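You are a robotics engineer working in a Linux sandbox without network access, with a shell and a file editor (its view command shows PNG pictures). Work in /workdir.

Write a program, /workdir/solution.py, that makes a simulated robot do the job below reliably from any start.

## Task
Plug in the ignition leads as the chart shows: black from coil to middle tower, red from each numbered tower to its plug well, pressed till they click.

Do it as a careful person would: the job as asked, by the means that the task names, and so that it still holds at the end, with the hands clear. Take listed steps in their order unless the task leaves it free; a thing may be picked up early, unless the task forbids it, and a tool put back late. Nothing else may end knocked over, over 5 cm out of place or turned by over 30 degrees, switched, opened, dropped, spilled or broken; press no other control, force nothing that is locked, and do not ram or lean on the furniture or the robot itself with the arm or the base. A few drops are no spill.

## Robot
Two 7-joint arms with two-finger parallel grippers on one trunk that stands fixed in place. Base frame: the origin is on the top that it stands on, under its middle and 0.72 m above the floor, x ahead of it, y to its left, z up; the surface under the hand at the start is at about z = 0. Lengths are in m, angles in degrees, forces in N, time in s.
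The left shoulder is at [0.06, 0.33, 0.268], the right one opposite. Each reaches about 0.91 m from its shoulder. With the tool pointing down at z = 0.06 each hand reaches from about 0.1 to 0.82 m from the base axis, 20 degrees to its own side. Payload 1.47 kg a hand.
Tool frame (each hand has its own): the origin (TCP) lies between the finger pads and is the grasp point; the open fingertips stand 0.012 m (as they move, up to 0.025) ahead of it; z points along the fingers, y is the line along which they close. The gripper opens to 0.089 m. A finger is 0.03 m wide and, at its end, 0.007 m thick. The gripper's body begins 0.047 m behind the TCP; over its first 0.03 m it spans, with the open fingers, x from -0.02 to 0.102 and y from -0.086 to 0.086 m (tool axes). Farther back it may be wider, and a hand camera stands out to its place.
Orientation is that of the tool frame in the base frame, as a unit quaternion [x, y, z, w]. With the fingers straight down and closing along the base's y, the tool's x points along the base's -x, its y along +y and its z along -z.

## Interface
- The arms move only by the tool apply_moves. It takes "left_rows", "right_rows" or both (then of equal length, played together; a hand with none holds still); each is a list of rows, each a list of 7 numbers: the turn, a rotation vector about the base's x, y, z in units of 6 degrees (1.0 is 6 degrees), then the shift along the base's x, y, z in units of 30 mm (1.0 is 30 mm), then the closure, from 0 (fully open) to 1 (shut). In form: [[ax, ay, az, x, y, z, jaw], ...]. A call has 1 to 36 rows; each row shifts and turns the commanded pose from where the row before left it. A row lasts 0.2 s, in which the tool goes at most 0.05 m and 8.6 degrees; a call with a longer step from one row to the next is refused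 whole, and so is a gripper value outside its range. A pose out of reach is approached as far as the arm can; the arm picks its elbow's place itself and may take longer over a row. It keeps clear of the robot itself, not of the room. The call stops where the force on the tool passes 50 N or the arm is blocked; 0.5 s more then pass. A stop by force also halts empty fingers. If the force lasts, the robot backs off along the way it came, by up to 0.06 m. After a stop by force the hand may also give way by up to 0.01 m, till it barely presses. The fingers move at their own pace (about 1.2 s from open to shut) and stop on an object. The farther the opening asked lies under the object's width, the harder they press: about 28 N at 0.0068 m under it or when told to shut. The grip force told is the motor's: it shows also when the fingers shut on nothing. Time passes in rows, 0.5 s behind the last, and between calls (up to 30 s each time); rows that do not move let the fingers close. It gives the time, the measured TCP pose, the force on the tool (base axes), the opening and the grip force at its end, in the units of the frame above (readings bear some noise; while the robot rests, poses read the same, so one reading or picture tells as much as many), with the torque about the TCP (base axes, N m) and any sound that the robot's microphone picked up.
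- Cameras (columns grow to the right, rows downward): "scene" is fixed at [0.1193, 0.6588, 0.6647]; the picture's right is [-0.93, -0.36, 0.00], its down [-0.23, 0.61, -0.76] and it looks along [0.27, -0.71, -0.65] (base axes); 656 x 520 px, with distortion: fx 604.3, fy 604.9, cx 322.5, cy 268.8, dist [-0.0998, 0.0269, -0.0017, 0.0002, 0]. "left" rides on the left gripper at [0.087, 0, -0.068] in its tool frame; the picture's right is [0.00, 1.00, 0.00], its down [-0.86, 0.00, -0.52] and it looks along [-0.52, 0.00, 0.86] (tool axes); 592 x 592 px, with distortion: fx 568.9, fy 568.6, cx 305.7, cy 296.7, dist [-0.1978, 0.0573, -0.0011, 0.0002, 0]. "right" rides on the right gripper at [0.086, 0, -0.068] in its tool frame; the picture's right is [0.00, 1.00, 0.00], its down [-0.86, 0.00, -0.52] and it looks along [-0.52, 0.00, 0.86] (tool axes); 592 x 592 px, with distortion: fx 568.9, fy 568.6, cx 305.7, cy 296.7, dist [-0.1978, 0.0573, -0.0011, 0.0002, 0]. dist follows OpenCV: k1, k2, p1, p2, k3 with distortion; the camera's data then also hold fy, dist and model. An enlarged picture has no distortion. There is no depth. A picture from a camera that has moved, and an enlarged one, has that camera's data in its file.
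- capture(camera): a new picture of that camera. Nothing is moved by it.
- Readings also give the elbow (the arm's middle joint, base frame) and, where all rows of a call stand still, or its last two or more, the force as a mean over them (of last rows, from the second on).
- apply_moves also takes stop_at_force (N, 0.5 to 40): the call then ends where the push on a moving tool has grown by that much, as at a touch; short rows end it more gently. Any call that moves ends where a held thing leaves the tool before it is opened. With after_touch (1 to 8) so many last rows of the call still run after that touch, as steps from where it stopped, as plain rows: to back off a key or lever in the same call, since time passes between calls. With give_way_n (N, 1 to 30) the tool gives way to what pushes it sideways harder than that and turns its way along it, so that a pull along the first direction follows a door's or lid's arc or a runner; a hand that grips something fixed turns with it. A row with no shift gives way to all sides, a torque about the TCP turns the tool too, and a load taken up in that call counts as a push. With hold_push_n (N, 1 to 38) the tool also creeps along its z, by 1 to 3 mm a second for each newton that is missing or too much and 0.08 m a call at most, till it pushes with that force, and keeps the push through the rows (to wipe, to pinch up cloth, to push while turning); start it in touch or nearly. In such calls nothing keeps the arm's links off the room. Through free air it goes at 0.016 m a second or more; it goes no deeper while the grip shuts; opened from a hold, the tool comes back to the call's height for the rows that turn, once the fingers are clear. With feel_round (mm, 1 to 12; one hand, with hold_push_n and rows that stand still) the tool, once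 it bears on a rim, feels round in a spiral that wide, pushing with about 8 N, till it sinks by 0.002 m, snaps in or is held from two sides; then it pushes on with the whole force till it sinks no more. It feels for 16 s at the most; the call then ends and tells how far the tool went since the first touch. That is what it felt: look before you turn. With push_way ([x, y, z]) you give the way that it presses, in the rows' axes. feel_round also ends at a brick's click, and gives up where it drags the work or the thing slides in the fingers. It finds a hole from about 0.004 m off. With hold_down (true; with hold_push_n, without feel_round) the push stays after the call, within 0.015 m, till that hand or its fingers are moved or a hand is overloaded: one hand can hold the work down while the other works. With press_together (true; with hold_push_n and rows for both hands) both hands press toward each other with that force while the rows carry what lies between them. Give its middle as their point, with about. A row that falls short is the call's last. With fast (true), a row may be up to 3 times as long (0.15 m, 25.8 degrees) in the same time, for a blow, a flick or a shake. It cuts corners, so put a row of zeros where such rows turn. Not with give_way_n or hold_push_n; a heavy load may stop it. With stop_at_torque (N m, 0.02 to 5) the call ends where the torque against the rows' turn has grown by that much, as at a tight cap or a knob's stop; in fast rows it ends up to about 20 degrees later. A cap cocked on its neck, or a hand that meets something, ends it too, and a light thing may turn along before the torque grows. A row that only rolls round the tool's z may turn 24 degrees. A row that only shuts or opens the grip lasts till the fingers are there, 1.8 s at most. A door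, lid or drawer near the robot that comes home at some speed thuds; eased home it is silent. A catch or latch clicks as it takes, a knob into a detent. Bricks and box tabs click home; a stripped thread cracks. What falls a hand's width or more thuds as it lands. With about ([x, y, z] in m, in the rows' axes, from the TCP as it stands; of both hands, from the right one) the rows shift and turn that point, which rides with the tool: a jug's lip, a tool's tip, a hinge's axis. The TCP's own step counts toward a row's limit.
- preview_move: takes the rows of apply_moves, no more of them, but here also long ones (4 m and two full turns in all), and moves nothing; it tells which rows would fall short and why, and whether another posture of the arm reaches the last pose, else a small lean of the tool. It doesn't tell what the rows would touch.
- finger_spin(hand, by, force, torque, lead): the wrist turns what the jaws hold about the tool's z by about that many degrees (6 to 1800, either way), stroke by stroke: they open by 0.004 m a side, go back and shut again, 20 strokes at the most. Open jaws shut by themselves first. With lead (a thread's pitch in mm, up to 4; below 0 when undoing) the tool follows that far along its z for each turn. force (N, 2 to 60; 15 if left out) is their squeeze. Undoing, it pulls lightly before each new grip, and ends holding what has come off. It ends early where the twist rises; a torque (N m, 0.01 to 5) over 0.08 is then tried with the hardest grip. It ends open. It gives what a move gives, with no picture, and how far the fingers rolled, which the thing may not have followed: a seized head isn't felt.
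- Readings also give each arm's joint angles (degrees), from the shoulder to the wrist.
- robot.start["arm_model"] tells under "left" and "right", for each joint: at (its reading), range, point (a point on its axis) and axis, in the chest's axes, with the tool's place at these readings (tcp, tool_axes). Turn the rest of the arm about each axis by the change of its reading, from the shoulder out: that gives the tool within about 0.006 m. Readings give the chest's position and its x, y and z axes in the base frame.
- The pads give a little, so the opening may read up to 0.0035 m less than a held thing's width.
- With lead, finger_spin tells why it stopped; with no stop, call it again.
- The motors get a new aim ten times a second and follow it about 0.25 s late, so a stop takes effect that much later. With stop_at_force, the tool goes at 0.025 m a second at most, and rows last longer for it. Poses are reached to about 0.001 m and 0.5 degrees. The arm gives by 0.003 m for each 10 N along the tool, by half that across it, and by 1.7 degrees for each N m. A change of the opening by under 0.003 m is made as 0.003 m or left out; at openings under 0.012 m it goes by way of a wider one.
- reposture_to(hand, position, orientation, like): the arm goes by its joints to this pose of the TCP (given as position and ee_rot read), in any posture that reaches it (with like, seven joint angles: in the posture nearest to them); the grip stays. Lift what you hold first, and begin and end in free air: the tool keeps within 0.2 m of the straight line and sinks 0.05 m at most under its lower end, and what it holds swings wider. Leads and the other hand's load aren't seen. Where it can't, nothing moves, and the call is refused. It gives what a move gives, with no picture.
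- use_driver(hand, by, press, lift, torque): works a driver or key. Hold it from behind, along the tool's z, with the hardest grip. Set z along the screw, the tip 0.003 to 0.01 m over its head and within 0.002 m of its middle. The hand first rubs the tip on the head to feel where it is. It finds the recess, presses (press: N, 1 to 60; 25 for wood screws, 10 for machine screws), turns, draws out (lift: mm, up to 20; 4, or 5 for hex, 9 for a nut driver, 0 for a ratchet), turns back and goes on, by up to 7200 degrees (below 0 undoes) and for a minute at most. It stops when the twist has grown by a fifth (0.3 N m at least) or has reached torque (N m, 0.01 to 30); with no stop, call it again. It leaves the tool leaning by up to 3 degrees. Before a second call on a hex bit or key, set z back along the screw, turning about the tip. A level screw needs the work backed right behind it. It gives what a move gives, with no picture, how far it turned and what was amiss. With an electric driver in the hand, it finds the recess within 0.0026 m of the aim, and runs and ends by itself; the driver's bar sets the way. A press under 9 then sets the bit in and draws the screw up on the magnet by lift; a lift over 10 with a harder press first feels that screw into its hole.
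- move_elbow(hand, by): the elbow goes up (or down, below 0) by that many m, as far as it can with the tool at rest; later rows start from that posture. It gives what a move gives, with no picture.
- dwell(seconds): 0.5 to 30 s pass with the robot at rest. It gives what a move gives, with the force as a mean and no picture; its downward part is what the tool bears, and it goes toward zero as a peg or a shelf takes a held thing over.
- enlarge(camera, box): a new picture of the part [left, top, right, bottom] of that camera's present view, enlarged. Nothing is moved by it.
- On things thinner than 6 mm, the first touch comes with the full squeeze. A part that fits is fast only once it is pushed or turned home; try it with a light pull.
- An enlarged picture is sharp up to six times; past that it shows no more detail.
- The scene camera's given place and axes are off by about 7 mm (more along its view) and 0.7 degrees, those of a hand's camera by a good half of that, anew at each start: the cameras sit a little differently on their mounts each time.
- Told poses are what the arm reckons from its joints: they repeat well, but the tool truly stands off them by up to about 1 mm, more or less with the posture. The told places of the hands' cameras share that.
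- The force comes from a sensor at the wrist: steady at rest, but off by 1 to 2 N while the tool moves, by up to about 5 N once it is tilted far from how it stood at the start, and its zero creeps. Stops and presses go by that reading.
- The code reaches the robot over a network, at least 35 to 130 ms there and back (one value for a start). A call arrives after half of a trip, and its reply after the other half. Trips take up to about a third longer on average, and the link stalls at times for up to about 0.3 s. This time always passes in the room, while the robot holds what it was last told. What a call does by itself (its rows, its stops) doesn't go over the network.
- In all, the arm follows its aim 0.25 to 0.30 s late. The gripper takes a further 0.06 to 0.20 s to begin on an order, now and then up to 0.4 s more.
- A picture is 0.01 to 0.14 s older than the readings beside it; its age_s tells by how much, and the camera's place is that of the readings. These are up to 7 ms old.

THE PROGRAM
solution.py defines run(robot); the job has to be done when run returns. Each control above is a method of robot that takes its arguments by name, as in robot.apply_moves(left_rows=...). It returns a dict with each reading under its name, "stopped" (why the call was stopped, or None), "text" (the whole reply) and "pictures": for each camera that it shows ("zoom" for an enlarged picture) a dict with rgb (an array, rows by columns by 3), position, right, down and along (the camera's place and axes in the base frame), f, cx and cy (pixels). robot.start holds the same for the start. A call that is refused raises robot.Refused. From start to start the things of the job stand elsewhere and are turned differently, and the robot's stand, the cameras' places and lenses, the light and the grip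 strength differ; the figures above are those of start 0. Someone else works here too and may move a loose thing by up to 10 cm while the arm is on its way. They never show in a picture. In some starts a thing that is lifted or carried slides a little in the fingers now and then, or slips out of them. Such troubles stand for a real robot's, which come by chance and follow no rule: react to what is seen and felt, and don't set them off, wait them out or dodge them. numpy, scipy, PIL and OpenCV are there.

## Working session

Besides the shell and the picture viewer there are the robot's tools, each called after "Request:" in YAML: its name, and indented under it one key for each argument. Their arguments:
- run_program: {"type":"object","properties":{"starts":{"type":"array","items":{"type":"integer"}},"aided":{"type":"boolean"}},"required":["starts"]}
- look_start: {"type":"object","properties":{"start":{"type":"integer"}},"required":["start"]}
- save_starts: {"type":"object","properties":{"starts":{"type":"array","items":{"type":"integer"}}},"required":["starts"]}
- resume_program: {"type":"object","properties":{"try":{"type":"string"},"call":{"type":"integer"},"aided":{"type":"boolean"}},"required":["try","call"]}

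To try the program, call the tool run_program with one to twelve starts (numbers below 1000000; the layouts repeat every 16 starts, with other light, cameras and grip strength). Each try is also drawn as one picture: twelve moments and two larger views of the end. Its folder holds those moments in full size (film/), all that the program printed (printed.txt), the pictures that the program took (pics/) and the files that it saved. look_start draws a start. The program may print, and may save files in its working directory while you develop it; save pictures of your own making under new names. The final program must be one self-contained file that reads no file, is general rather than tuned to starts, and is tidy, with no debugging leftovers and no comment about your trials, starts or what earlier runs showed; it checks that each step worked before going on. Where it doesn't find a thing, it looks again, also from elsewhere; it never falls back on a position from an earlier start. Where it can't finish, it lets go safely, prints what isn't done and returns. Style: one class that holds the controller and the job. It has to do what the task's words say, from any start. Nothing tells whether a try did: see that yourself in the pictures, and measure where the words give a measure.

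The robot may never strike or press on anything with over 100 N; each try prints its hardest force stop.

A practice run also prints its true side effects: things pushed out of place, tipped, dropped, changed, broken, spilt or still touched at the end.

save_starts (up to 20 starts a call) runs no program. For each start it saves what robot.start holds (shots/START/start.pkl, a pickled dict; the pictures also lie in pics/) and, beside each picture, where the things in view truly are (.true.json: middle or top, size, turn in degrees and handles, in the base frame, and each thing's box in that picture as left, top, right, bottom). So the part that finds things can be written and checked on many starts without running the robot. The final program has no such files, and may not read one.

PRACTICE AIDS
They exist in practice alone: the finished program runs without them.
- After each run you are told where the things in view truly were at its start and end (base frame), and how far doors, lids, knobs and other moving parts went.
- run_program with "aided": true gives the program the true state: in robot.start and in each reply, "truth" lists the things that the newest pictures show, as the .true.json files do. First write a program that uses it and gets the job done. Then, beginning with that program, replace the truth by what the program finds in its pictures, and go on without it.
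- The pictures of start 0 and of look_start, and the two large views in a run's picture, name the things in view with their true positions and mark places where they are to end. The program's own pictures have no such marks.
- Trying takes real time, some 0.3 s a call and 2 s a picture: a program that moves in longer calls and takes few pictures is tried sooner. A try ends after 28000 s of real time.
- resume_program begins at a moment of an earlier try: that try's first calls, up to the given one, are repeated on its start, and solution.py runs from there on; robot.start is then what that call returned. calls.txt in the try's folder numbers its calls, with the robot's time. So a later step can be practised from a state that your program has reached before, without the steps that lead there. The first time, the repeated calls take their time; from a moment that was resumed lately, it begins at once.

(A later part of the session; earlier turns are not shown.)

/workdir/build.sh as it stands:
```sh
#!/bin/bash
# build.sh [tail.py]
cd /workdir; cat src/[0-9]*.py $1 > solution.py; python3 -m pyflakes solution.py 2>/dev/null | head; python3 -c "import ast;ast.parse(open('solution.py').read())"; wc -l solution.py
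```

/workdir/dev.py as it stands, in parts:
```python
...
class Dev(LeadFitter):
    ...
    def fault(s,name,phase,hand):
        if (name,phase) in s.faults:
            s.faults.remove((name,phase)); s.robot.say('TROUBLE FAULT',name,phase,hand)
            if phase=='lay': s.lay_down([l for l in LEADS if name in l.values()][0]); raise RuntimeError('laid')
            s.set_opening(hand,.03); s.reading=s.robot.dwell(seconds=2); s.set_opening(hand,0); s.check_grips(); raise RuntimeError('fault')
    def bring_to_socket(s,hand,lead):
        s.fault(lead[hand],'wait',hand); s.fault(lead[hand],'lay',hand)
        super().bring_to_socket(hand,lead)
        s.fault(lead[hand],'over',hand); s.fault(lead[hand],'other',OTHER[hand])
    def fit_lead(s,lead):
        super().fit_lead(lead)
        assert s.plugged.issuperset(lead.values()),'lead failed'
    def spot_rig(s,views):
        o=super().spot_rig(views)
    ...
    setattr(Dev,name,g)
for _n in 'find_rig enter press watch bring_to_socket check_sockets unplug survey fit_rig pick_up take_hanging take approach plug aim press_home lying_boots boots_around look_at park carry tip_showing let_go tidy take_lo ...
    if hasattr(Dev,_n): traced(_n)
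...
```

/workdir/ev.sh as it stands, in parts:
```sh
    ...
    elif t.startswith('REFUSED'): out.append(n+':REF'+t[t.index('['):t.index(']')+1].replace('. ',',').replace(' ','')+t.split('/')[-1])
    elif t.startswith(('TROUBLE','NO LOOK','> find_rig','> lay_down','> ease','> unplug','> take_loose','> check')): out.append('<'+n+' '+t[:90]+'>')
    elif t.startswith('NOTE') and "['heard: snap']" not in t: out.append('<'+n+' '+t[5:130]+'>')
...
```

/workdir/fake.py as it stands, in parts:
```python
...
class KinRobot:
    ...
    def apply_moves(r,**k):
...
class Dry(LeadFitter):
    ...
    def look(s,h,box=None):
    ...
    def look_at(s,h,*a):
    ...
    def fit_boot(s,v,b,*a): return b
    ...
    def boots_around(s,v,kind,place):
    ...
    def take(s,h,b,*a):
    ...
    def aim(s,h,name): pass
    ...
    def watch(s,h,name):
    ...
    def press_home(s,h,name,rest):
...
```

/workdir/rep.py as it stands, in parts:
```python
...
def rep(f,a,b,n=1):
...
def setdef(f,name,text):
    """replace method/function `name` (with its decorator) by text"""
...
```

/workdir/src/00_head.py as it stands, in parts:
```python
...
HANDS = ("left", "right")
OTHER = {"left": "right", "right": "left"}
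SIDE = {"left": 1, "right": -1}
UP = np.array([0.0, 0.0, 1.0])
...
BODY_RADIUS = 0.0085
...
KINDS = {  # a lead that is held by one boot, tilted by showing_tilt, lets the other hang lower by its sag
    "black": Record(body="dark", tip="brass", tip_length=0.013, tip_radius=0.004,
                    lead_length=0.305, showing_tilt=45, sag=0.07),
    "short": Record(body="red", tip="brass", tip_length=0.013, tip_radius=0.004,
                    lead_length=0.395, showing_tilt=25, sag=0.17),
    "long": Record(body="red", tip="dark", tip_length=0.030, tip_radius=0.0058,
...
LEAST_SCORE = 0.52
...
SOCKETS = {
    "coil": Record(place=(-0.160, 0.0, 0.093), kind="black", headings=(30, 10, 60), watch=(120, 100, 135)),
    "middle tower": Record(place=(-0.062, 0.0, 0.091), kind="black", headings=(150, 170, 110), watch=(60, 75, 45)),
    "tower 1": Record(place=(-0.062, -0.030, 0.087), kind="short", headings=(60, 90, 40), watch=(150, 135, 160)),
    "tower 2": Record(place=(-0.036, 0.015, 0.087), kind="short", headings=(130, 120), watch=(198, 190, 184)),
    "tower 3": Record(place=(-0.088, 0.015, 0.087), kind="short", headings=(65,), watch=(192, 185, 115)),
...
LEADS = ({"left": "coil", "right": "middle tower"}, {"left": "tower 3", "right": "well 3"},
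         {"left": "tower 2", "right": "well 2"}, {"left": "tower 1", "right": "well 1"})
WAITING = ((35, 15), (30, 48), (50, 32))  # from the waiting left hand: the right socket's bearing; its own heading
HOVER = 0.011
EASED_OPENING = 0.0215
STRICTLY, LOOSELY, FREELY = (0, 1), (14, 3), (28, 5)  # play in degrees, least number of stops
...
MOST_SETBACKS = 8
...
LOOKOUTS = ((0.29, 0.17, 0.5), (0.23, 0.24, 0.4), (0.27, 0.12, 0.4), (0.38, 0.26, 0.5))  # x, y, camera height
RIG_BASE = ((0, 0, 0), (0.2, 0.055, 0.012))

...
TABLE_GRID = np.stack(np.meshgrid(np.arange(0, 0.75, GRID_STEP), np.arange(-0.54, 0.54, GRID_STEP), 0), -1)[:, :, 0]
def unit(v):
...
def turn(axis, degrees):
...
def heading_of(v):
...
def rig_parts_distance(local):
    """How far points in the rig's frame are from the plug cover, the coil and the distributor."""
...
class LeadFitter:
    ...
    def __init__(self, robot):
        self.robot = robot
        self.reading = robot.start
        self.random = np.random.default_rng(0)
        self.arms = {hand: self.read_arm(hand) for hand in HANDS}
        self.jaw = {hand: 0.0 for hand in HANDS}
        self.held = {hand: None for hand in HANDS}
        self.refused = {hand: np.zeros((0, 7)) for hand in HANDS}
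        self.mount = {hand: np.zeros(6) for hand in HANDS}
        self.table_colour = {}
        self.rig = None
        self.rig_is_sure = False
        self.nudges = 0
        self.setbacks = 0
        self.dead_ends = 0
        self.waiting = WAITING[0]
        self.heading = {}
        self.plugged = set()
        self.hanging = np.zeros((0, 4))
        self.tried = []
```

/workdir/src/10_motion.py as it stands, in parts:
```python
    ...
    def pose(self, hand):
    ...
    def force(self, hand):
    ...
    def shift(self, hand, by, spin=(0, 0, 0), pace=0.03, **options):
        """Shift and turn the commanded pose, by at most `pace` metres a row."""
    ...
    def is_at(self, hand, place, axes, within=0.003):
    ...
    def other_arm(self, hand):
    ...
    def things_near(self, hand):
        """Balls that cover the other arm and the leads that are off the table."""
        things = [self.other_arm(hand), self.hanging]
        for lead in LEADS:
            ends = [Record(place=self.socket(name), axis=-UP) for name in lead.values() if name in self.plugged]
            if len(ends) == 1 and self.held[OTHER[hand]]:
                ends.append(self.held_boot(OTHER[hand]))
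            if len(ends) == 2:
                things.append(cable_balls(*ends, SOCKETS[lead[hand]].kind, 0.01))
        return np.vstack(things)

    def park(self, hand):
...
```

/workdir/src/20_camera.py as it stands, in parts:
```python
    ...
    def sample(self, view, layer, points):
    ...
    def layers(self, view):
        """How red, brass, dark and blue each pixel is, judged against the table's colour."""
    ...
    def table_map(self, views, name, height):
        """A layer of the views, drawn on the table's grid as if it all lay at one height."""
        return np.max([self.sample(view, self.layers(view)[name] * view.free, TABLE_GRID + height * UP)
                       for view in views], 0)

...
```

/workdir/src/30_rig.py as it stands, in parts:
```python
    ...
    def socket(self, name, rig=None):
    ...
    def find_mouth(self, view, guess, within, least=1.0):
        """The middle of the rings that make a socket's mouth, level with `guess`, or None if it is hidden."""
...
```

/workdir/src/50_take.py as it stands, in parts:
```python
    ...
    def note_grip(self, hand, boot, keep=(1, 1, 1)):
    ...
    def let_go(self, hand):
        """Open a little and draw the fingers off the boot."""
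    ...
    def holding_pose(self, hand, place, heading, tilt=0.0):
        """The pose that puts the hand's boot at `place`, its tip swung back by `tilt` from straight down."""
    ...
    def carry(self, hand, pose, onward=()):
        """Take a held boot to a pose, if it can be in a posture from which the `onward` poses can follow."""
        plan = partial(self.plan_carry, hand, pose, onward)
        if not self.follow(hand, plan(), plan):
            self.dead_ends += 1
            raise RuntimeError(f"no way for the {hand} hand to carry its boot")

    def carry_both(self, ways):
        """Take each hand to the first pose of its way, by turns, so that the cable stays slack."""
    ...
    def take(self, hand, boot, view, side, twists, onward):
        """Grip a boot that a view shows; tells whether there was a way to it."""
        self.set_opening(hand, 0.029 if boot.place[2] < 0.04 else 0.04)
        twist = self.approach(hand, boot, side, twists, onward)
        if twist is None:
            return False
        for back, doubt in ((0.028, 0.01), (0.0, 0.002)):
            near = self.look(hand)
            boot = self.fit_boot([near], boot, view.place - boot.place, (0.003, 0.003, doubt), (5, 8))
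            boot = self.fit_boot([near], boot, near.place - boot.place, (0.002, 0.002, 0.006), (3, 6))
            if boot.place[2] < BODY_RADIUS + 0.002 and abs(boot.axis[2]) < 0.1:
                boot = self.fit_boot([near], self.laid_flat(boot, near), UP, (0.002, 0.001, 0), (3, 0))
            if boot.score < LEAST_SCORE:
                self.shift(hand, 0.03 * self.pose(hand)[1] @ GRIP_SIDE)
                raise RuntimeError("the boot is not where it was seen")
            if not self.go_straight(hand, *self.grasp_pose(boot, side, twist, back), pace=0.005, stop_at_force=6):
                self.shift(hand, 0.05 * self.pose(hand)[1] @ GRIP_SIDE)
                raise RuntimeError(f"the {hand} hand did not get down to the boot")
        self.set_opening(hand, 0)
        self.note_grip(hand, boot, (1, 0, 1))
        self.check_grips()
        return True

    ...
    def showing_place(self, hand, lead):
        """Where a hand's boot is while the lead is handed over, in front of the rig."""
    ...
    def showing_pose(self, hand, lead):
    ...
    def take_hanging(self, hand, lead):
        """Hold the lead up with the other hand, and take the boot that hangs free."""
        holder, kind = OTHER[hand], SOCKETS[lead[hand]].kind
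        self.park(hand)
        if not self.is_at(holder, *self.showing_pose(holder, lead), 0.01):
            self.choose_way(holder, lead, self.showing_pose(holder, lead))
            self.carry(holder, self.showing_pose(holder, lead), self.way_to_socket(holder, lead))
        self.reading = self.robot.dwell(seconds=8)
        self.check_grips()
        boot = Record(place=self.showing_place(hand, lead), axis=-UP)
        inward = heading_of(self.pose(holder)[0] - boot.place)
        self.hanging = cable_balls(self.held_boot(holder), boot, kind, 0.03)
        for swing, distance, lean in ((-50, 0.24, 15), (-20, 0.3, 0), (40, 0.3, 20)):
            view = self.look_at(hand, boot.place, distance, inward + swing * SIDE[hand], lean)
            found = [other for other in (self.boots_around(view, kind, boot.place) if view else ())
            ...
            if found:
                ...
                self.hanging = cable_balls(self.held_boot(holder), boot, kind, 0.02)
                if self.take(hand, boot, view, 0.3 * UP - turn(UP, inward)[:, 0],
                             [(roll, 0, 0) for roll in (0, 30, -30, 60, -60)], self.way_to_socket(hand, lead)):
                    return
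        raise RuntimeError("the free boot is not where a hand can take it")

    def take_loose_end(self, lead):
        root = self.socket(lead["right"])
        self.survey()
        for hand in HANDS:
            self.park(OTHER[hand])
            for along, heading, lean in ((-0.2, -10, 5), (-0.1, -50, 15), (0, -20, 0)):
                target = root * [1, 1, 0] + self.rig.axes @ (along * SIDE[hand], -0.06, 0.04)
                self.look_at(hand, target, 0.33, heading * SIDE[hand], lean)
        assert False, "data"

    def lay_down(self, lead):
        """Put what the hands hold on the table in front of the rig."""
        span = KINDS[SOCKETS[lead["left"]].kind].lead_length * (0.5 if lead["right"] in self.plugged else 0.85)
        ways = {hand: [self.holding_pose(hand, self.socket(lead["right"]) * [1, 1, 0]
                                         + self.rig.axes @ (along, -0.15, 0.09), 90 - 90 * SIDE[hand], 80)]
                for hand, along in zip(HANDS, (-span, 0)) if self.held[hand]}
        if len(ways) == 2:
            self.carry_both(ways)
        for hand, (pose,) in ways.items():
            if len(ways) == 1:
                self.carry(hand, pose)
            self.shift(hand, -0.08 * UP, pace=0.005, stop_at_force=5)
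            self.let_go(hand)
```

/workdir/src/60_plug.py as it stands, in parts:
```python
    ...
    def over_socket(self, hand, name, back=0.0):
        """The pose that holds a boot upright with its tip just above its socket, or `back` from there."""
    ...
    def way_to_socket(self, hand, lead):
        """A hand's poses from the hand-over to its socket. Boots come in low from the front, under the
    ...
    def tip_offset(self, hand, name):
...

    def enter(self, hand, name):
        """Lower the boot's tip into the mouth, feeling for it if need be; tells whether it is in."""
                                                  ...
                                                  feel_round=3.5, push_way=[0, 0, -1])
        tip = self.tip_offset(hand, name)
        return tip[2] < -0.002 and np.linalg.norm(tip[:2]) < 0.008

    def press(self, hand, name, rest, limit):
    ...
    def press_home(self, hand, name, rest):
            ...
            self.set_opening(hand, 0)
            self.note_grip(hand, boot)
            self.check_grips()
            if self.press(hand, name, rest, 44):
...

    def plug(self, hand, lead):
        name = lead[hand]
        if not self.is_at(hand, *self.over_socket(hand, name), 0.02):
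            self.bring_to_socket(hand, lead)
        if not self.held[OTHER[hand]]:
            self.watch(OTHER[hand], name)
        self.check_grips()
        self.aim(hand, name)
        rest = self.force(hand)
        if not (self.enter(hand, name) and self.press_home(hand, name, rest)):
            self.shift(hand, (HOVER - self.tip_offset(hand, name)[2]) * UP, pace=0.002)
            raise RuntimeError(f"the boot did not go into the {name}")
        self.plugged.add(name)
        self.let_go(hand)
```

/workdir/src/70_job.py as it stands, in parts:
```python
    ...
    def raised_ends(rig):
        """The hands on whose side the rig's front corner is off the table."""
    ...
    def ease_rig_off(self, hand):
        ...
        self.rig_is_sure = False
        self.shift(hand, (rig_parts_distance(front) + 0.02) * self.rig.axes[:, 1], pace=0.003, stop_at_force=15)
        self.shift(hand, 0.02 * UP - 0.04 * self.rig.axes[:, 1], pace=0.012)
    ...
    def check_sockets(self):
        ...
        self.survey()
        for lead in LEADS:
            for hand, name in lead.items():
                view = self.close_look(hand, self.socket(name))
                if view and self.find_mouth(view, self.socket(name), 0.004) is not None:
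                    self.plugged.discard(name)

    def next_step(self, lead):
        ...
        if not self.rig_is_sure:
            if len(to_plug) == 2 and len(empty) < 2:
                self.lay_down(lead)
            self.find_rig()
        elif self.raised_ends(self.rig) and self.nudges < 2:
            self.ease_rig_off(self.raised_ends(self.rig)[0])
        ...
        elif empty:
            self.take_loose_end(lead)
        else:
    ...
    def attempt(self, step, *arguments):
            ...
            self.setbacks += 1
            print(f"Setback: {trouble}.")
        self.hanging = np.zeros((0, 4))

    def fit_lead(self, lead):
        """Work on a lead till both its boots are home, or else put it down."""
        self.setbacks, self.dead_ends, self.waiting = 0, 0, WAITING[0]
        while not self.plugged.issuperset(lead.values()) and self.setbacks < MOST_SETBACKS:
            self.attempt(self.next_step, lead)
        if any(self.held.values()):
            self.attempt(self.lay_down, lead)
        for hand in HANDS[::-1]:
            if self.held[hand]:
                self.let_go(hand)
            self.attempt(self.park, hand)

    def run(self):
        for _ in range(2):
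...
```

View /workdir/v/a.png

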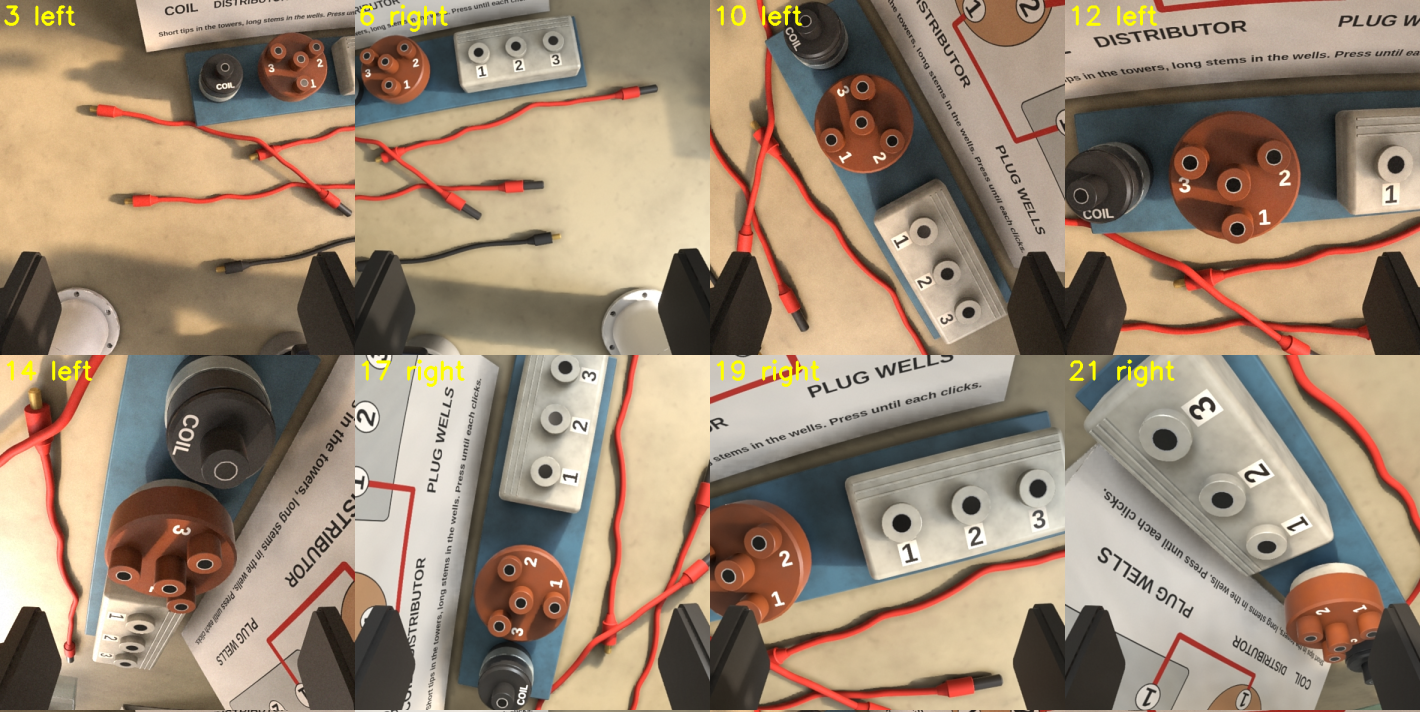

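```bash
cd /workdir && sed -n 22,34p runs/017_start25/calls.txt | cut -c1-160; cat > solution.py <<'E'
import numpy as np
def run(robot):
    d=np.array([33.3,4.2,0]); d/=np.linalg.norm(d)
    def go(v,n,**k):
        r=robot.apply_moves(left_rows=[[0,0,0,*(np.array(v)/n/.03).tolist(),.955]]*n,**k)
        print(np.round(np.array(r['left_position'])*1000,1),r['left_wrist_force'],r['stopped'],r.get('heard'))
    go(d*.028,4)
    for i in range(10): go(d*.003,2)
    go(-d*.04+[0,0,.03],4)
    robot.capture(camera='left'); robot.capture(camera='scene')
E
```

```text
22 40.9 s reposture_to
23 42.9 s apply_moves
24 45.9 s reposture_to
25 48.0 s reposture_to
26 49.7 s reposture_to
27 51.6 s reposture_to
28 55.5 s apply_moves
29 57.0 s apply_moves
30 60.6 s reposture_to
31 62.7 s apply_moves
32 62.9 s capture
33 64.8 s reposture_to
34 65.0 s capture
```

Request:
resume_program:
  try: "017_start25"
  call: 27
  aided: true

```text
start 25: the program ran to its end; ended at 66 s after 14 calls; force stops 0; side effects: none; picture: runs/018_start25/film.png
truly, at the start (base frame, m): coil lead middle [0.181, -0.042, 0.005]; short lead boot middle [0.159, 0.096, 0.009], turned 19.0 degrees; short lead boot middle [0.204, -0.18, 0.009], turned -173.0 degrees; spark plug lead middle [0.378, -0.129, 0.005]; short lead boot middle [0.328, 0.049, 0.008], turned 18.0 degrees; long lead boot middle [0.418, -0.318, 0.008], turned -169.0 degrees; spark plug lead middle [0.269, 0.046, 0.005]; short lead boot middle [0.258, 0.23, 0.009], turned 5.0 degrees; long lead boot middle [0.28, -0.147, 0.009], turned -174.0 degrees; spark plug lead middle [0.344, 0.106, 0.011]; short lead boot middle [0.39, 0.283, 0.009], turned -13.0 degrees; long lead boot middle [0.253, -0.06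, 0.01], turned 164.0 degrees; ignition chart middle [0.607, 0.031, 0.133], turned -81.0 degrees; ignition rig middle [0.45, -0.04, 0.049], turned -81.0 degrees; fuse box lid middle [0.399, -0.559, 0.03], turned -81.0 degrees; main fuse middle [0.278, -0.532, 0.006], turned -81.0 degrees
truly, at the end (base frame, m): coil lead middle [0.181, -0.042, 0.005]; short lead boot middle [0.159, 0.096, 0.009], turned 19.0 degrees; short lead boot middle [0.204, -0.18, 0.009], turned -173.0 degrees; spark plug lead middle [0.378, -0.129, 0.005]; short lead boot middle [0.327, 0.049, 0.009], turned 18.0 degrees; long lead boot middle [0.418, -0.318, 0.009], turned -169.0 degrees; spark plug lead middle [0.269, 0.046, 0.005]; short lead boot middle [0.258, 0.23, 0.009], turned 3.0 degrees; long lead boot middle [0.28, -0.147, 0.009], turned -177.0 degrees; spark plug lead middle [0.343, 0.106, 0.012]; long lead boot middle [0.253, -0.061, 0.009], turned 150.0 degrees; ignition rig middle [0.46, -0.038, 0.046], turned -84.0 degrees; ignition chart middle [0.611, 0.031, 0.133], turned -82.0 degrees; fuse box lid middle [0.399, -0.559, 0.03], turned -81.0 degrees; main fuse middle [0.278, -0.532, 0.006], turned -81.0 degrees
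[370.3 109.4  59. ] [0.0, 0.3, -0.5] None None
[373.2 109.5  58.6] [-0.1, 0.2, -0.2] None None
[375.3 109.7  58.4] [-2.4, -0.4, -0.1] None None
[375.9 110.   58.3] [-6.8, 1.3, 1.8] None None
[378.  110.9  57.5] [-8.6, 0.8, -0.3] None None
[378.3 111.1  57.6] [-13.8, 0.1, 1.1] None None
[379.6 111.   57.7] [-17.6, 2.0, 2.9] None None
[379.8 111.1  57.8] [-21.4, 1.9, 4.3] None None
[386.6 112.6  57.7] [-14.2, 2.8, 2.3] None None
[389.7 112.5  57.8] [-15.0, 2.2, 1.9] None None
[392.8 113.1  58.1] [-14.2, 1.4, 2.2] None None
[360.  107.9  89. ] [-0.1, 0.6, -0.8] None None
```

```bash
cd /workdir && cp -r src src_017
cat > e1.py <<'E'
from rep import *
rep('00','''RIG_BASE =''','''LOOSE_VIEWS = ((0.2, 0.06, -10, 0), (0.12, 0.1, -50, 10), (0.16, 0, -110, -20), (0, 0.18, -90, 0),
               (-0.15, 0.1, -70, 10))  # from the plugged end: toward the hand's side, to the front; heading, lean
RIG_BASE =''')
rep('00','''        self.tried = []
''','''        self.handover = None
        self.tried = []
''')
rep('10','things = [self.other_arm(hand), self.hanging]','''things = [self.other_arm(hand)]
        if self.held[OTHER[hand]]:
            things.append(self.hanging)''')
rep('20','''        return np.max([self.sample(view, self.layers(view)[name] * view.free, TABLE_GRID + height * UP)
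                       for view in views], 0)''','''        maps = [self.sample(view, self.layers(view)[name] * view.free, TABLE_GRID + height * UP) for view in views]
        return np.max([np.zeros(TABLE_GRID.shape[:2], np.float32), *maps], 0)''')
setdef('50','check_grips','''
    def check_grips(self, hands=HANDS):
        for hand in hands:
            if self.held[hand] and abs(self.reading[hand + "_width"] - 2 * BODY_RADIUS) > 0.0025:
                self.let_go(hand)
                raise RuntimeError(f"the {hand} hand has no hold on its boot")
''')
rep('50','''        plan = partial(self.plan_carry, hand, pose, onward)
''','''        plan = partial(self.plan_carry, hand, pose, onward)
        self.hanging = np.zeros((0, 4))
''')
rep('50','''            near = self.look(hand)
''','''            near = self.look(hand)
            near.tip_weight = view.tip_weight
''')
rep('50','''self.way_to_socket(hand, lead)):
                    return
        raise RuntimeError("the free boot is not where a hand can take it")
''','''self.way_to_socket(hand, lead)):
                    self.handover = hand, {side: [self.pose(side)] for side in HANDS}, self.hanging
                    return
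        raise RuntimeError("the free boot is not where a hand can take it")

    def hand_back(self):
        """Take a lead back to where it was handed over, and let one boot hang free again."""
        taker, ways, cable = self.handover
        self.carry_both(ways)
        self.let_go(taker)
        self.hanging = cable
        self.park(taker)
''')
setdef('50','take_loose_end','''
    def loose_ends(self, hand, name, root):
        """Look around for the free boot of a lead that is plugged in at `root`, last of all in its own
        socket. Yields each likely boot with the view that shows it."""
        kind = SOCKETS[name].kind
        height = 0.22 - KINDS[kind].sag
        targets = [(root * [1, 1, 0] + self.rig.axes @ (-along * SIDE[hand], -front, height), 0.33, heading * SIDE[hand], lean)
                   for along, front, heading, lean in LOOSE_VIEWS]
        mouth = self.socket(name)
        targets.insert(2, (mouth + 0.02 * UP, 0.24, heading_of(self.rig.axes[:, 0]) + self.heading[name], 30))
        for target, distance, heading, lean in targets:
            view = self.look_at(hand, target, distance, heading, lean)
            for boot in self.boots_around(view, kind, target) if view else ():
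                reach = boot.place - root
                lies_flat = boot.place[2] < 0.035 and boot.axis[2] > -0.35 and self.setbacks < 3
                if (0.06 < np.linalg.norm(reach) < KINDS[kind].lead_length and boot.axis @ unit(reach) > -0.3 and not lies_flat
                        and all(np.linalg.norm(boot.place - self.socket(other)) > 0.016 for other in self.plugged)):
                    yield boot, view
            if view and lean == 30:
                view.tip_weight = 0
                boot = Record(kind=kind, place=mouth + 0.006 * UP, axis=-UP)
                boot = self.fit_boot([view], boot, view.place - mouth, (0.004, 0.002, 0), (8, 5))
                if boot.score > LEAST_SCORE:
                    yield boot, view

    def take_loose_end(self, hand, lead):
        """Take the free boot of a lead whose other boot is plugged in."""
        name, root = lead[hand], Record(place=self.socket(lead[OTHER[hand]]), axis=-UP)
        self.park(OTHER[hand])
        for boot, view in self.loose_ends(hand, name, root.place):
            side = UP - 0.5 * self.rig.axes @ turn(UP, self.heading[name])[:, 0]
            if self.take(hand, boot, view, side, ROLLS, self.way_to_socket(hand, lead)):
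                if not self.tip_is_in(hand, name):
                    self.shift(hand, max(0.125 - boot.place[2], 0.01) * UP, pace=0.005, stop_at_force=8)
                return
        raise RuntimeError("the loose boot is not where a hand can take it")
''')
rep('50','''                if self.take(hand, boot, view, 0.3 * UP - turn(UP, inward)[:, 0],
                             [(roll, 0, 0) for roll in (0, 30, -30, 60, -60)], self.way_to_socket(hand, lead)):''','''                if self.take(hand, boot, view, 0.3 * UP - turn(UP, inward)[:, 0], ROLLS, self.way_to_socket(hand, lead)):''')
rep('00','''EASED_OPENING =''','''ROLLS = [(roll, 0, 0) for roll in (0, 30, -30, 60, -60)]
EASED_OPENING =''')
setdef('50','lay_down','''
    def lay_down(self, lead):
        """Set what the hands hold down on the table in front of the rig."""
        if all(self.held.values()):
            self.hand_back()
        for hand in filter(self.held.get, HANDS):
            if lead[OTHER[hand]] in self.plugged:
                place, axes = self.pose(hand)
                place = place - (0.13 + (place - self.rig.place) @ self.rig.axes[:, 1]) * self.rig.axes[:, 1]
            else:
                self.carry(hand, self.showing_pose(hand, lead))
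                place, axes = self.holding_pose(hand, self.showing_place(hand, lead) * [1, 2, 0.4], 90 - 90 * SIDE[hand], 90)
            self.carry(hand, (place, axes))
            self.shift(hand, (0.032 - place[2]) * UP, pace=0.005, stop_at_force=5)
            self.let_go(hand)
''')
rep('60','''        tip = self.tip_offset(hand, name)
        return tip[2] < -0.002 and np.linalg.norm(tip[:2]) < 0.008
''','''        return self.tip_is_in(hand, name)
''')
rep('60','''    def enter(self, hand, name):''','''    def tip_is_in(self, hand, name):
        tip = self.tip_offset(hand, name)
        return tip[2] < -0.002 and np.linalg.norm(tip[:2]) < 0.008

    def enter(self, hand, name):''')
rep('60','''            self.note_grip(hand, boot)
            self.check_grips()''','''            self.note_grip(hand, boot)
            self.check_grips([hand])''')
setdef('60','plug','''
    def plug(self, hand, lead):
        name, rest = lead[hand], self.force(hand)
        if not self.tip_is_in(hand, name):
            if not self.is_at(hand, *self.over_socket(hand, name), 0.02):
                self.bring_to_socket(hand, lead)
            if not self.held[OTHER[hand]]:
                self.watch(OTHER[hand], name)
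            self.check_grips()
            self.aim(hand, name)
            rest = self.force(hand)
            self.enter(hand, name)
        if not (self.tip_is_in(hand, name) and self.press_home(hand, name, rest)):
            self.shift(hand, (HOVER - self.tip_offset(hand, name)[2]) * UP, pace=0.002)
            self.rig_is_sure = self.setbacks % 3 < 2
            raise RuntimeError(f"the boot did not go into the {name}")
        self.plugged.add(name)
        self.let_go(hand)
''')
rep('70','''(rig_parts_distance(front) + 0.02) * self.rig.axes[:, 1], pace=0.003, stop_at_force=15)''','''(rig_parts_distance(front) + 0.015 + 0.006 * self.nudges) * self.rig.axes[:, 1],
                   pace=0.003, stop_at_force=35)''')
rep('70','self.find_mouth(view, self.socket(name), 0.004) is not None','self.find_mouth(view, self.socket(name), 0.004, 1.5) is not None')
rep('70','''            if len(to_plug) == 2 and len(empty) < 2:
                self.lay_down(lead)
''','''            if all(self.held.values()):
                self.hand_back()
''')
rep('70','self.raised_ends(self.rig) and self.nudges < 2:','len(empty) == 2 and self.raised_ends(self.rig) and self.nudges < 2:')
rep('70','self.take_loose_end(lead)','self.take_loose_end(empty[0], lead)')
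rep('70','''            print(f"Setback: {trouble}.")
        self.hanging = np.zeros((0, 4))
''','''            print(f"Setback: {trouble}.")
''')
setdef('70','fit_lead','''
    def fit_lead(self, lead):
        """Work on a lead till both its boots are home, or else put it down; tells whether they are."""
        self.setbacks, self.dead_ends, self.waiting = 0, 0, WAITING[0]
        while not self.plugged.issuperset(lead.values()) and self.setbacks < MOST_SETBACKS:
            self.attempt(self.next_step, lead)
        self.attempt(self.lay_down, lead)
        for hand in HANDS[::-1]:
            if self.held[hand]:
                self.let_go(hand)
            self.attempt(self.park, hand)
        return self.plugged.issuperset(lead.values())
''')
rep('70','''            for lead in LEADS:
                self.fit_lead(lead)
            self.setbacks = 0
            if self.rig:
                self.attempt(self.check_sockets)
''','''            if all(self.fit_lead(lead) for lead in LEADS):
                self.setbacks = 0
                self.attempt(self.check_sockets)
''')
E
python3 e1.py && python3 - <<'E'
s=open('/workdir/dev.py').read()
s=s.replace('''        super().fit_lead(lead)
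        assert s.plugged.issuperset(lead.values()),'lead failed'
''','''        assert super().fit_lead(lead),'lead failed'
        return True
    def take_hanging(s,hand,lead):
        if (lead['left'],'show') in s.faults:
            h=OTHER[hand]; s.park(hand); s.carry(h,s.showing_pose(h,lead)); s.fault(lead['left'],'show',h)
        super().take_hanging(hand,lead)
    def enter(s,hand,name):
        o=super().enter(hand,name); s.fault(name,'in',hand); return o
''')
s=s.replace('''            if phase=='lay': s.lay_down''','''            if phase=='lost': s.rig_is_sure=False; raise RuntimeError('lost')
            if phase=='lay': s.lay_down''')
s=s.replace('''        s.fault(lead[hand],'wait',hand); s.fault(lead[hand],'lay',hand)
''','''        s.fault(lead[hand],'wait',hand)
''')
s=s.replace('''s.fault(lead[hand],'other',OTHER[hand])''','''s.fault(lead[hand],'other',OTHER[hand]); s.fault(lead[hand],'lay',hand); s.fault(lead[hand],'lost',hand)''')
s=s.replace("take_loose_end ease_rig_off'","take_loose_end ease_rig_off hand_back'")
open('/workdir/dev.py','w').write(s)
E
sed -i "s/'> unplug'/'> hand_back'/" ev.sh; python3 mk.py; cat fake.py | head -60
```

```text
1417 solution.py
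"""kinematic dry run of the job: no physics, perception from the truth"""
from off import *
import json,copy,os
def truth_of(n):
    T={}
    for f in glob.glob('shots/%d/pics/*.true.json'%n)+glob.glob('shots/%d/pics/*.true.json'%(n+16)):
        J=json.load(open(f)); J=J if isinstance(J,list) else [v for v in J.values() if isinstance(v,list)][0]
        for t in J: T[(t['name'],tuple(np.round(t['centre'],2)))]=t
    return list(T.values())
class KinRobot:
    class Refused(Exception): pass
    def __init__(r,n): r.start=pickle.load(open('shots/%d/start.pkl'%n,'rb')); r.state={k:v for k,v in r.start.items()}; r.state['stopped']=None; r.n=0; r.log=[]
    def put(r,h,q):
        (p,),(R,)=r.s.forward(h,q)[:2]; r.state=dict(r.state); r.n+=1
        r.state.update({h+'_position':p,h+'_ee_rot':Rotation.from_matrix(R).as_quat(),h+'_joint angles':np.degrees(q)}); r.log.append((h,np.degrees(q).round())); return r.state
    def reposture_to(r,hand,position,like,orientation): return r.put(hand,np.radians(like))
    def dwell(r,seconds): return r.state
    def apply_moves(r,**k):
        for h in HANDS:
            if h+'_rows' in k:
                q=np.radians(r.state[h+'_joint angles']); (p,),(R,)=r.s.forward(h,q)[:2]
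                for row in k[h+'_rows']:
                    p=p+np.array(row[3:6])*.03; R=Rotation.from_rotvec(np.array(row[:3])*6,degrees=True).as_matrix()@R
                    Q=r.s.solve(h,p,R,q[None])[0]
                    if len(Q): q=Q[0]
                r.put(h,q); r.state[h+'_width']=max(.0167,.0888*(1-row[6]))
        return r.state
class Dry(LeadFitter):
    def __init__(s,n):
        r=KinRobot(n); super().__init__(r); r.s=s; T=truth_of(n); s.notes=[]
        g=[t for t in T if 'rig' in t['name']][0]; s.true_rig=Record(place=np.array(g['centre'])*[1,1,0],axes=turn(UP,g['yaw']))
        s.B=s.distinct([Record(score=.7,**vars(b)) for b in true_boots(T)])
    def view_of(s,h,p): return s.look(h)
    def look(s,h,box=None):
        p,R=s.pose(h); return Record(hand=h,place=p+R@CAMERA_PLACE,colour=np.ones((2,2,3)),free=np.ones((2,2)))
    def look_at(s,h,*a):
        v=super().look_at(h,*a)
        if v is None: s.notes.append('nolook %s %s'%(h,np.round(a[2])))
        return v
    def spot_rig(s,v): return copy.deepcopy(s.true_rig)
    def fit_rig(s,*a,**k): return copy.deepcopy(s.true_rig)
    def lying_boots(s,v,kind): return [b for b in s.B if b.kind==kind and b.place[2]<.03 and v.hand=='left']
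    def crowding(s,v,b): return s.random.uniform(0,.1)
    def fit_boot(s,v,b,*a): return b
    def laid_flat(s,b,v): return b
    def boots_around(s,v,kind,place):
        hb=s.held_boot(OTHER[v.hand]); d=turn(UP,s.random.normal(0,8))@unit(-s.pose(OTHER[v.hand])[1][:,0]*[1,1,0]); k=kind=='black'; t=np.radians(41 if k else 15)
        return [Record(kind=kind,score=.7,place=hb.place+d*(.247 if k else .22)-UP*(.07 if k else .17),axis=d*np.sin(t)-UP*np.cos(t))]
    def take(s,h,b,*a):
        ok=super().take(h,b,*a); s.notes.append('%s%s'%(h[0].upper() if b.place[2]<.03 else h[0],'' if ok else '!'))
        if ok and hasattr(b,'lead'): s.B=[o for o in s.B if o.lead!=b.lead]
        return ok
    def aim(s,h,name): pass
    def approach(s,*a):
        t=super().approach(*a)
        if t and t[2]: s.notes.append('tw%d'%t[2])
        return t
    verbose=False
    def plan(s,h,stops,ahead=()):
        r=super().plan(h,stops,ahead); stops=[*stops,*ahead]
```

```bash
cd /workdir && python3 mk.py '0:c/wait;1:c/over;3:t3/wait;4:t1/over;5:t3/lay;6:t2/wait,m/lost;7:t2/over,c/in;8:w3/lost,t3/in;10:m/lay,w2/in;11:c/show,t3/show;12:w3/lay,t2/lost'
```

```text
1417 solution.py
```

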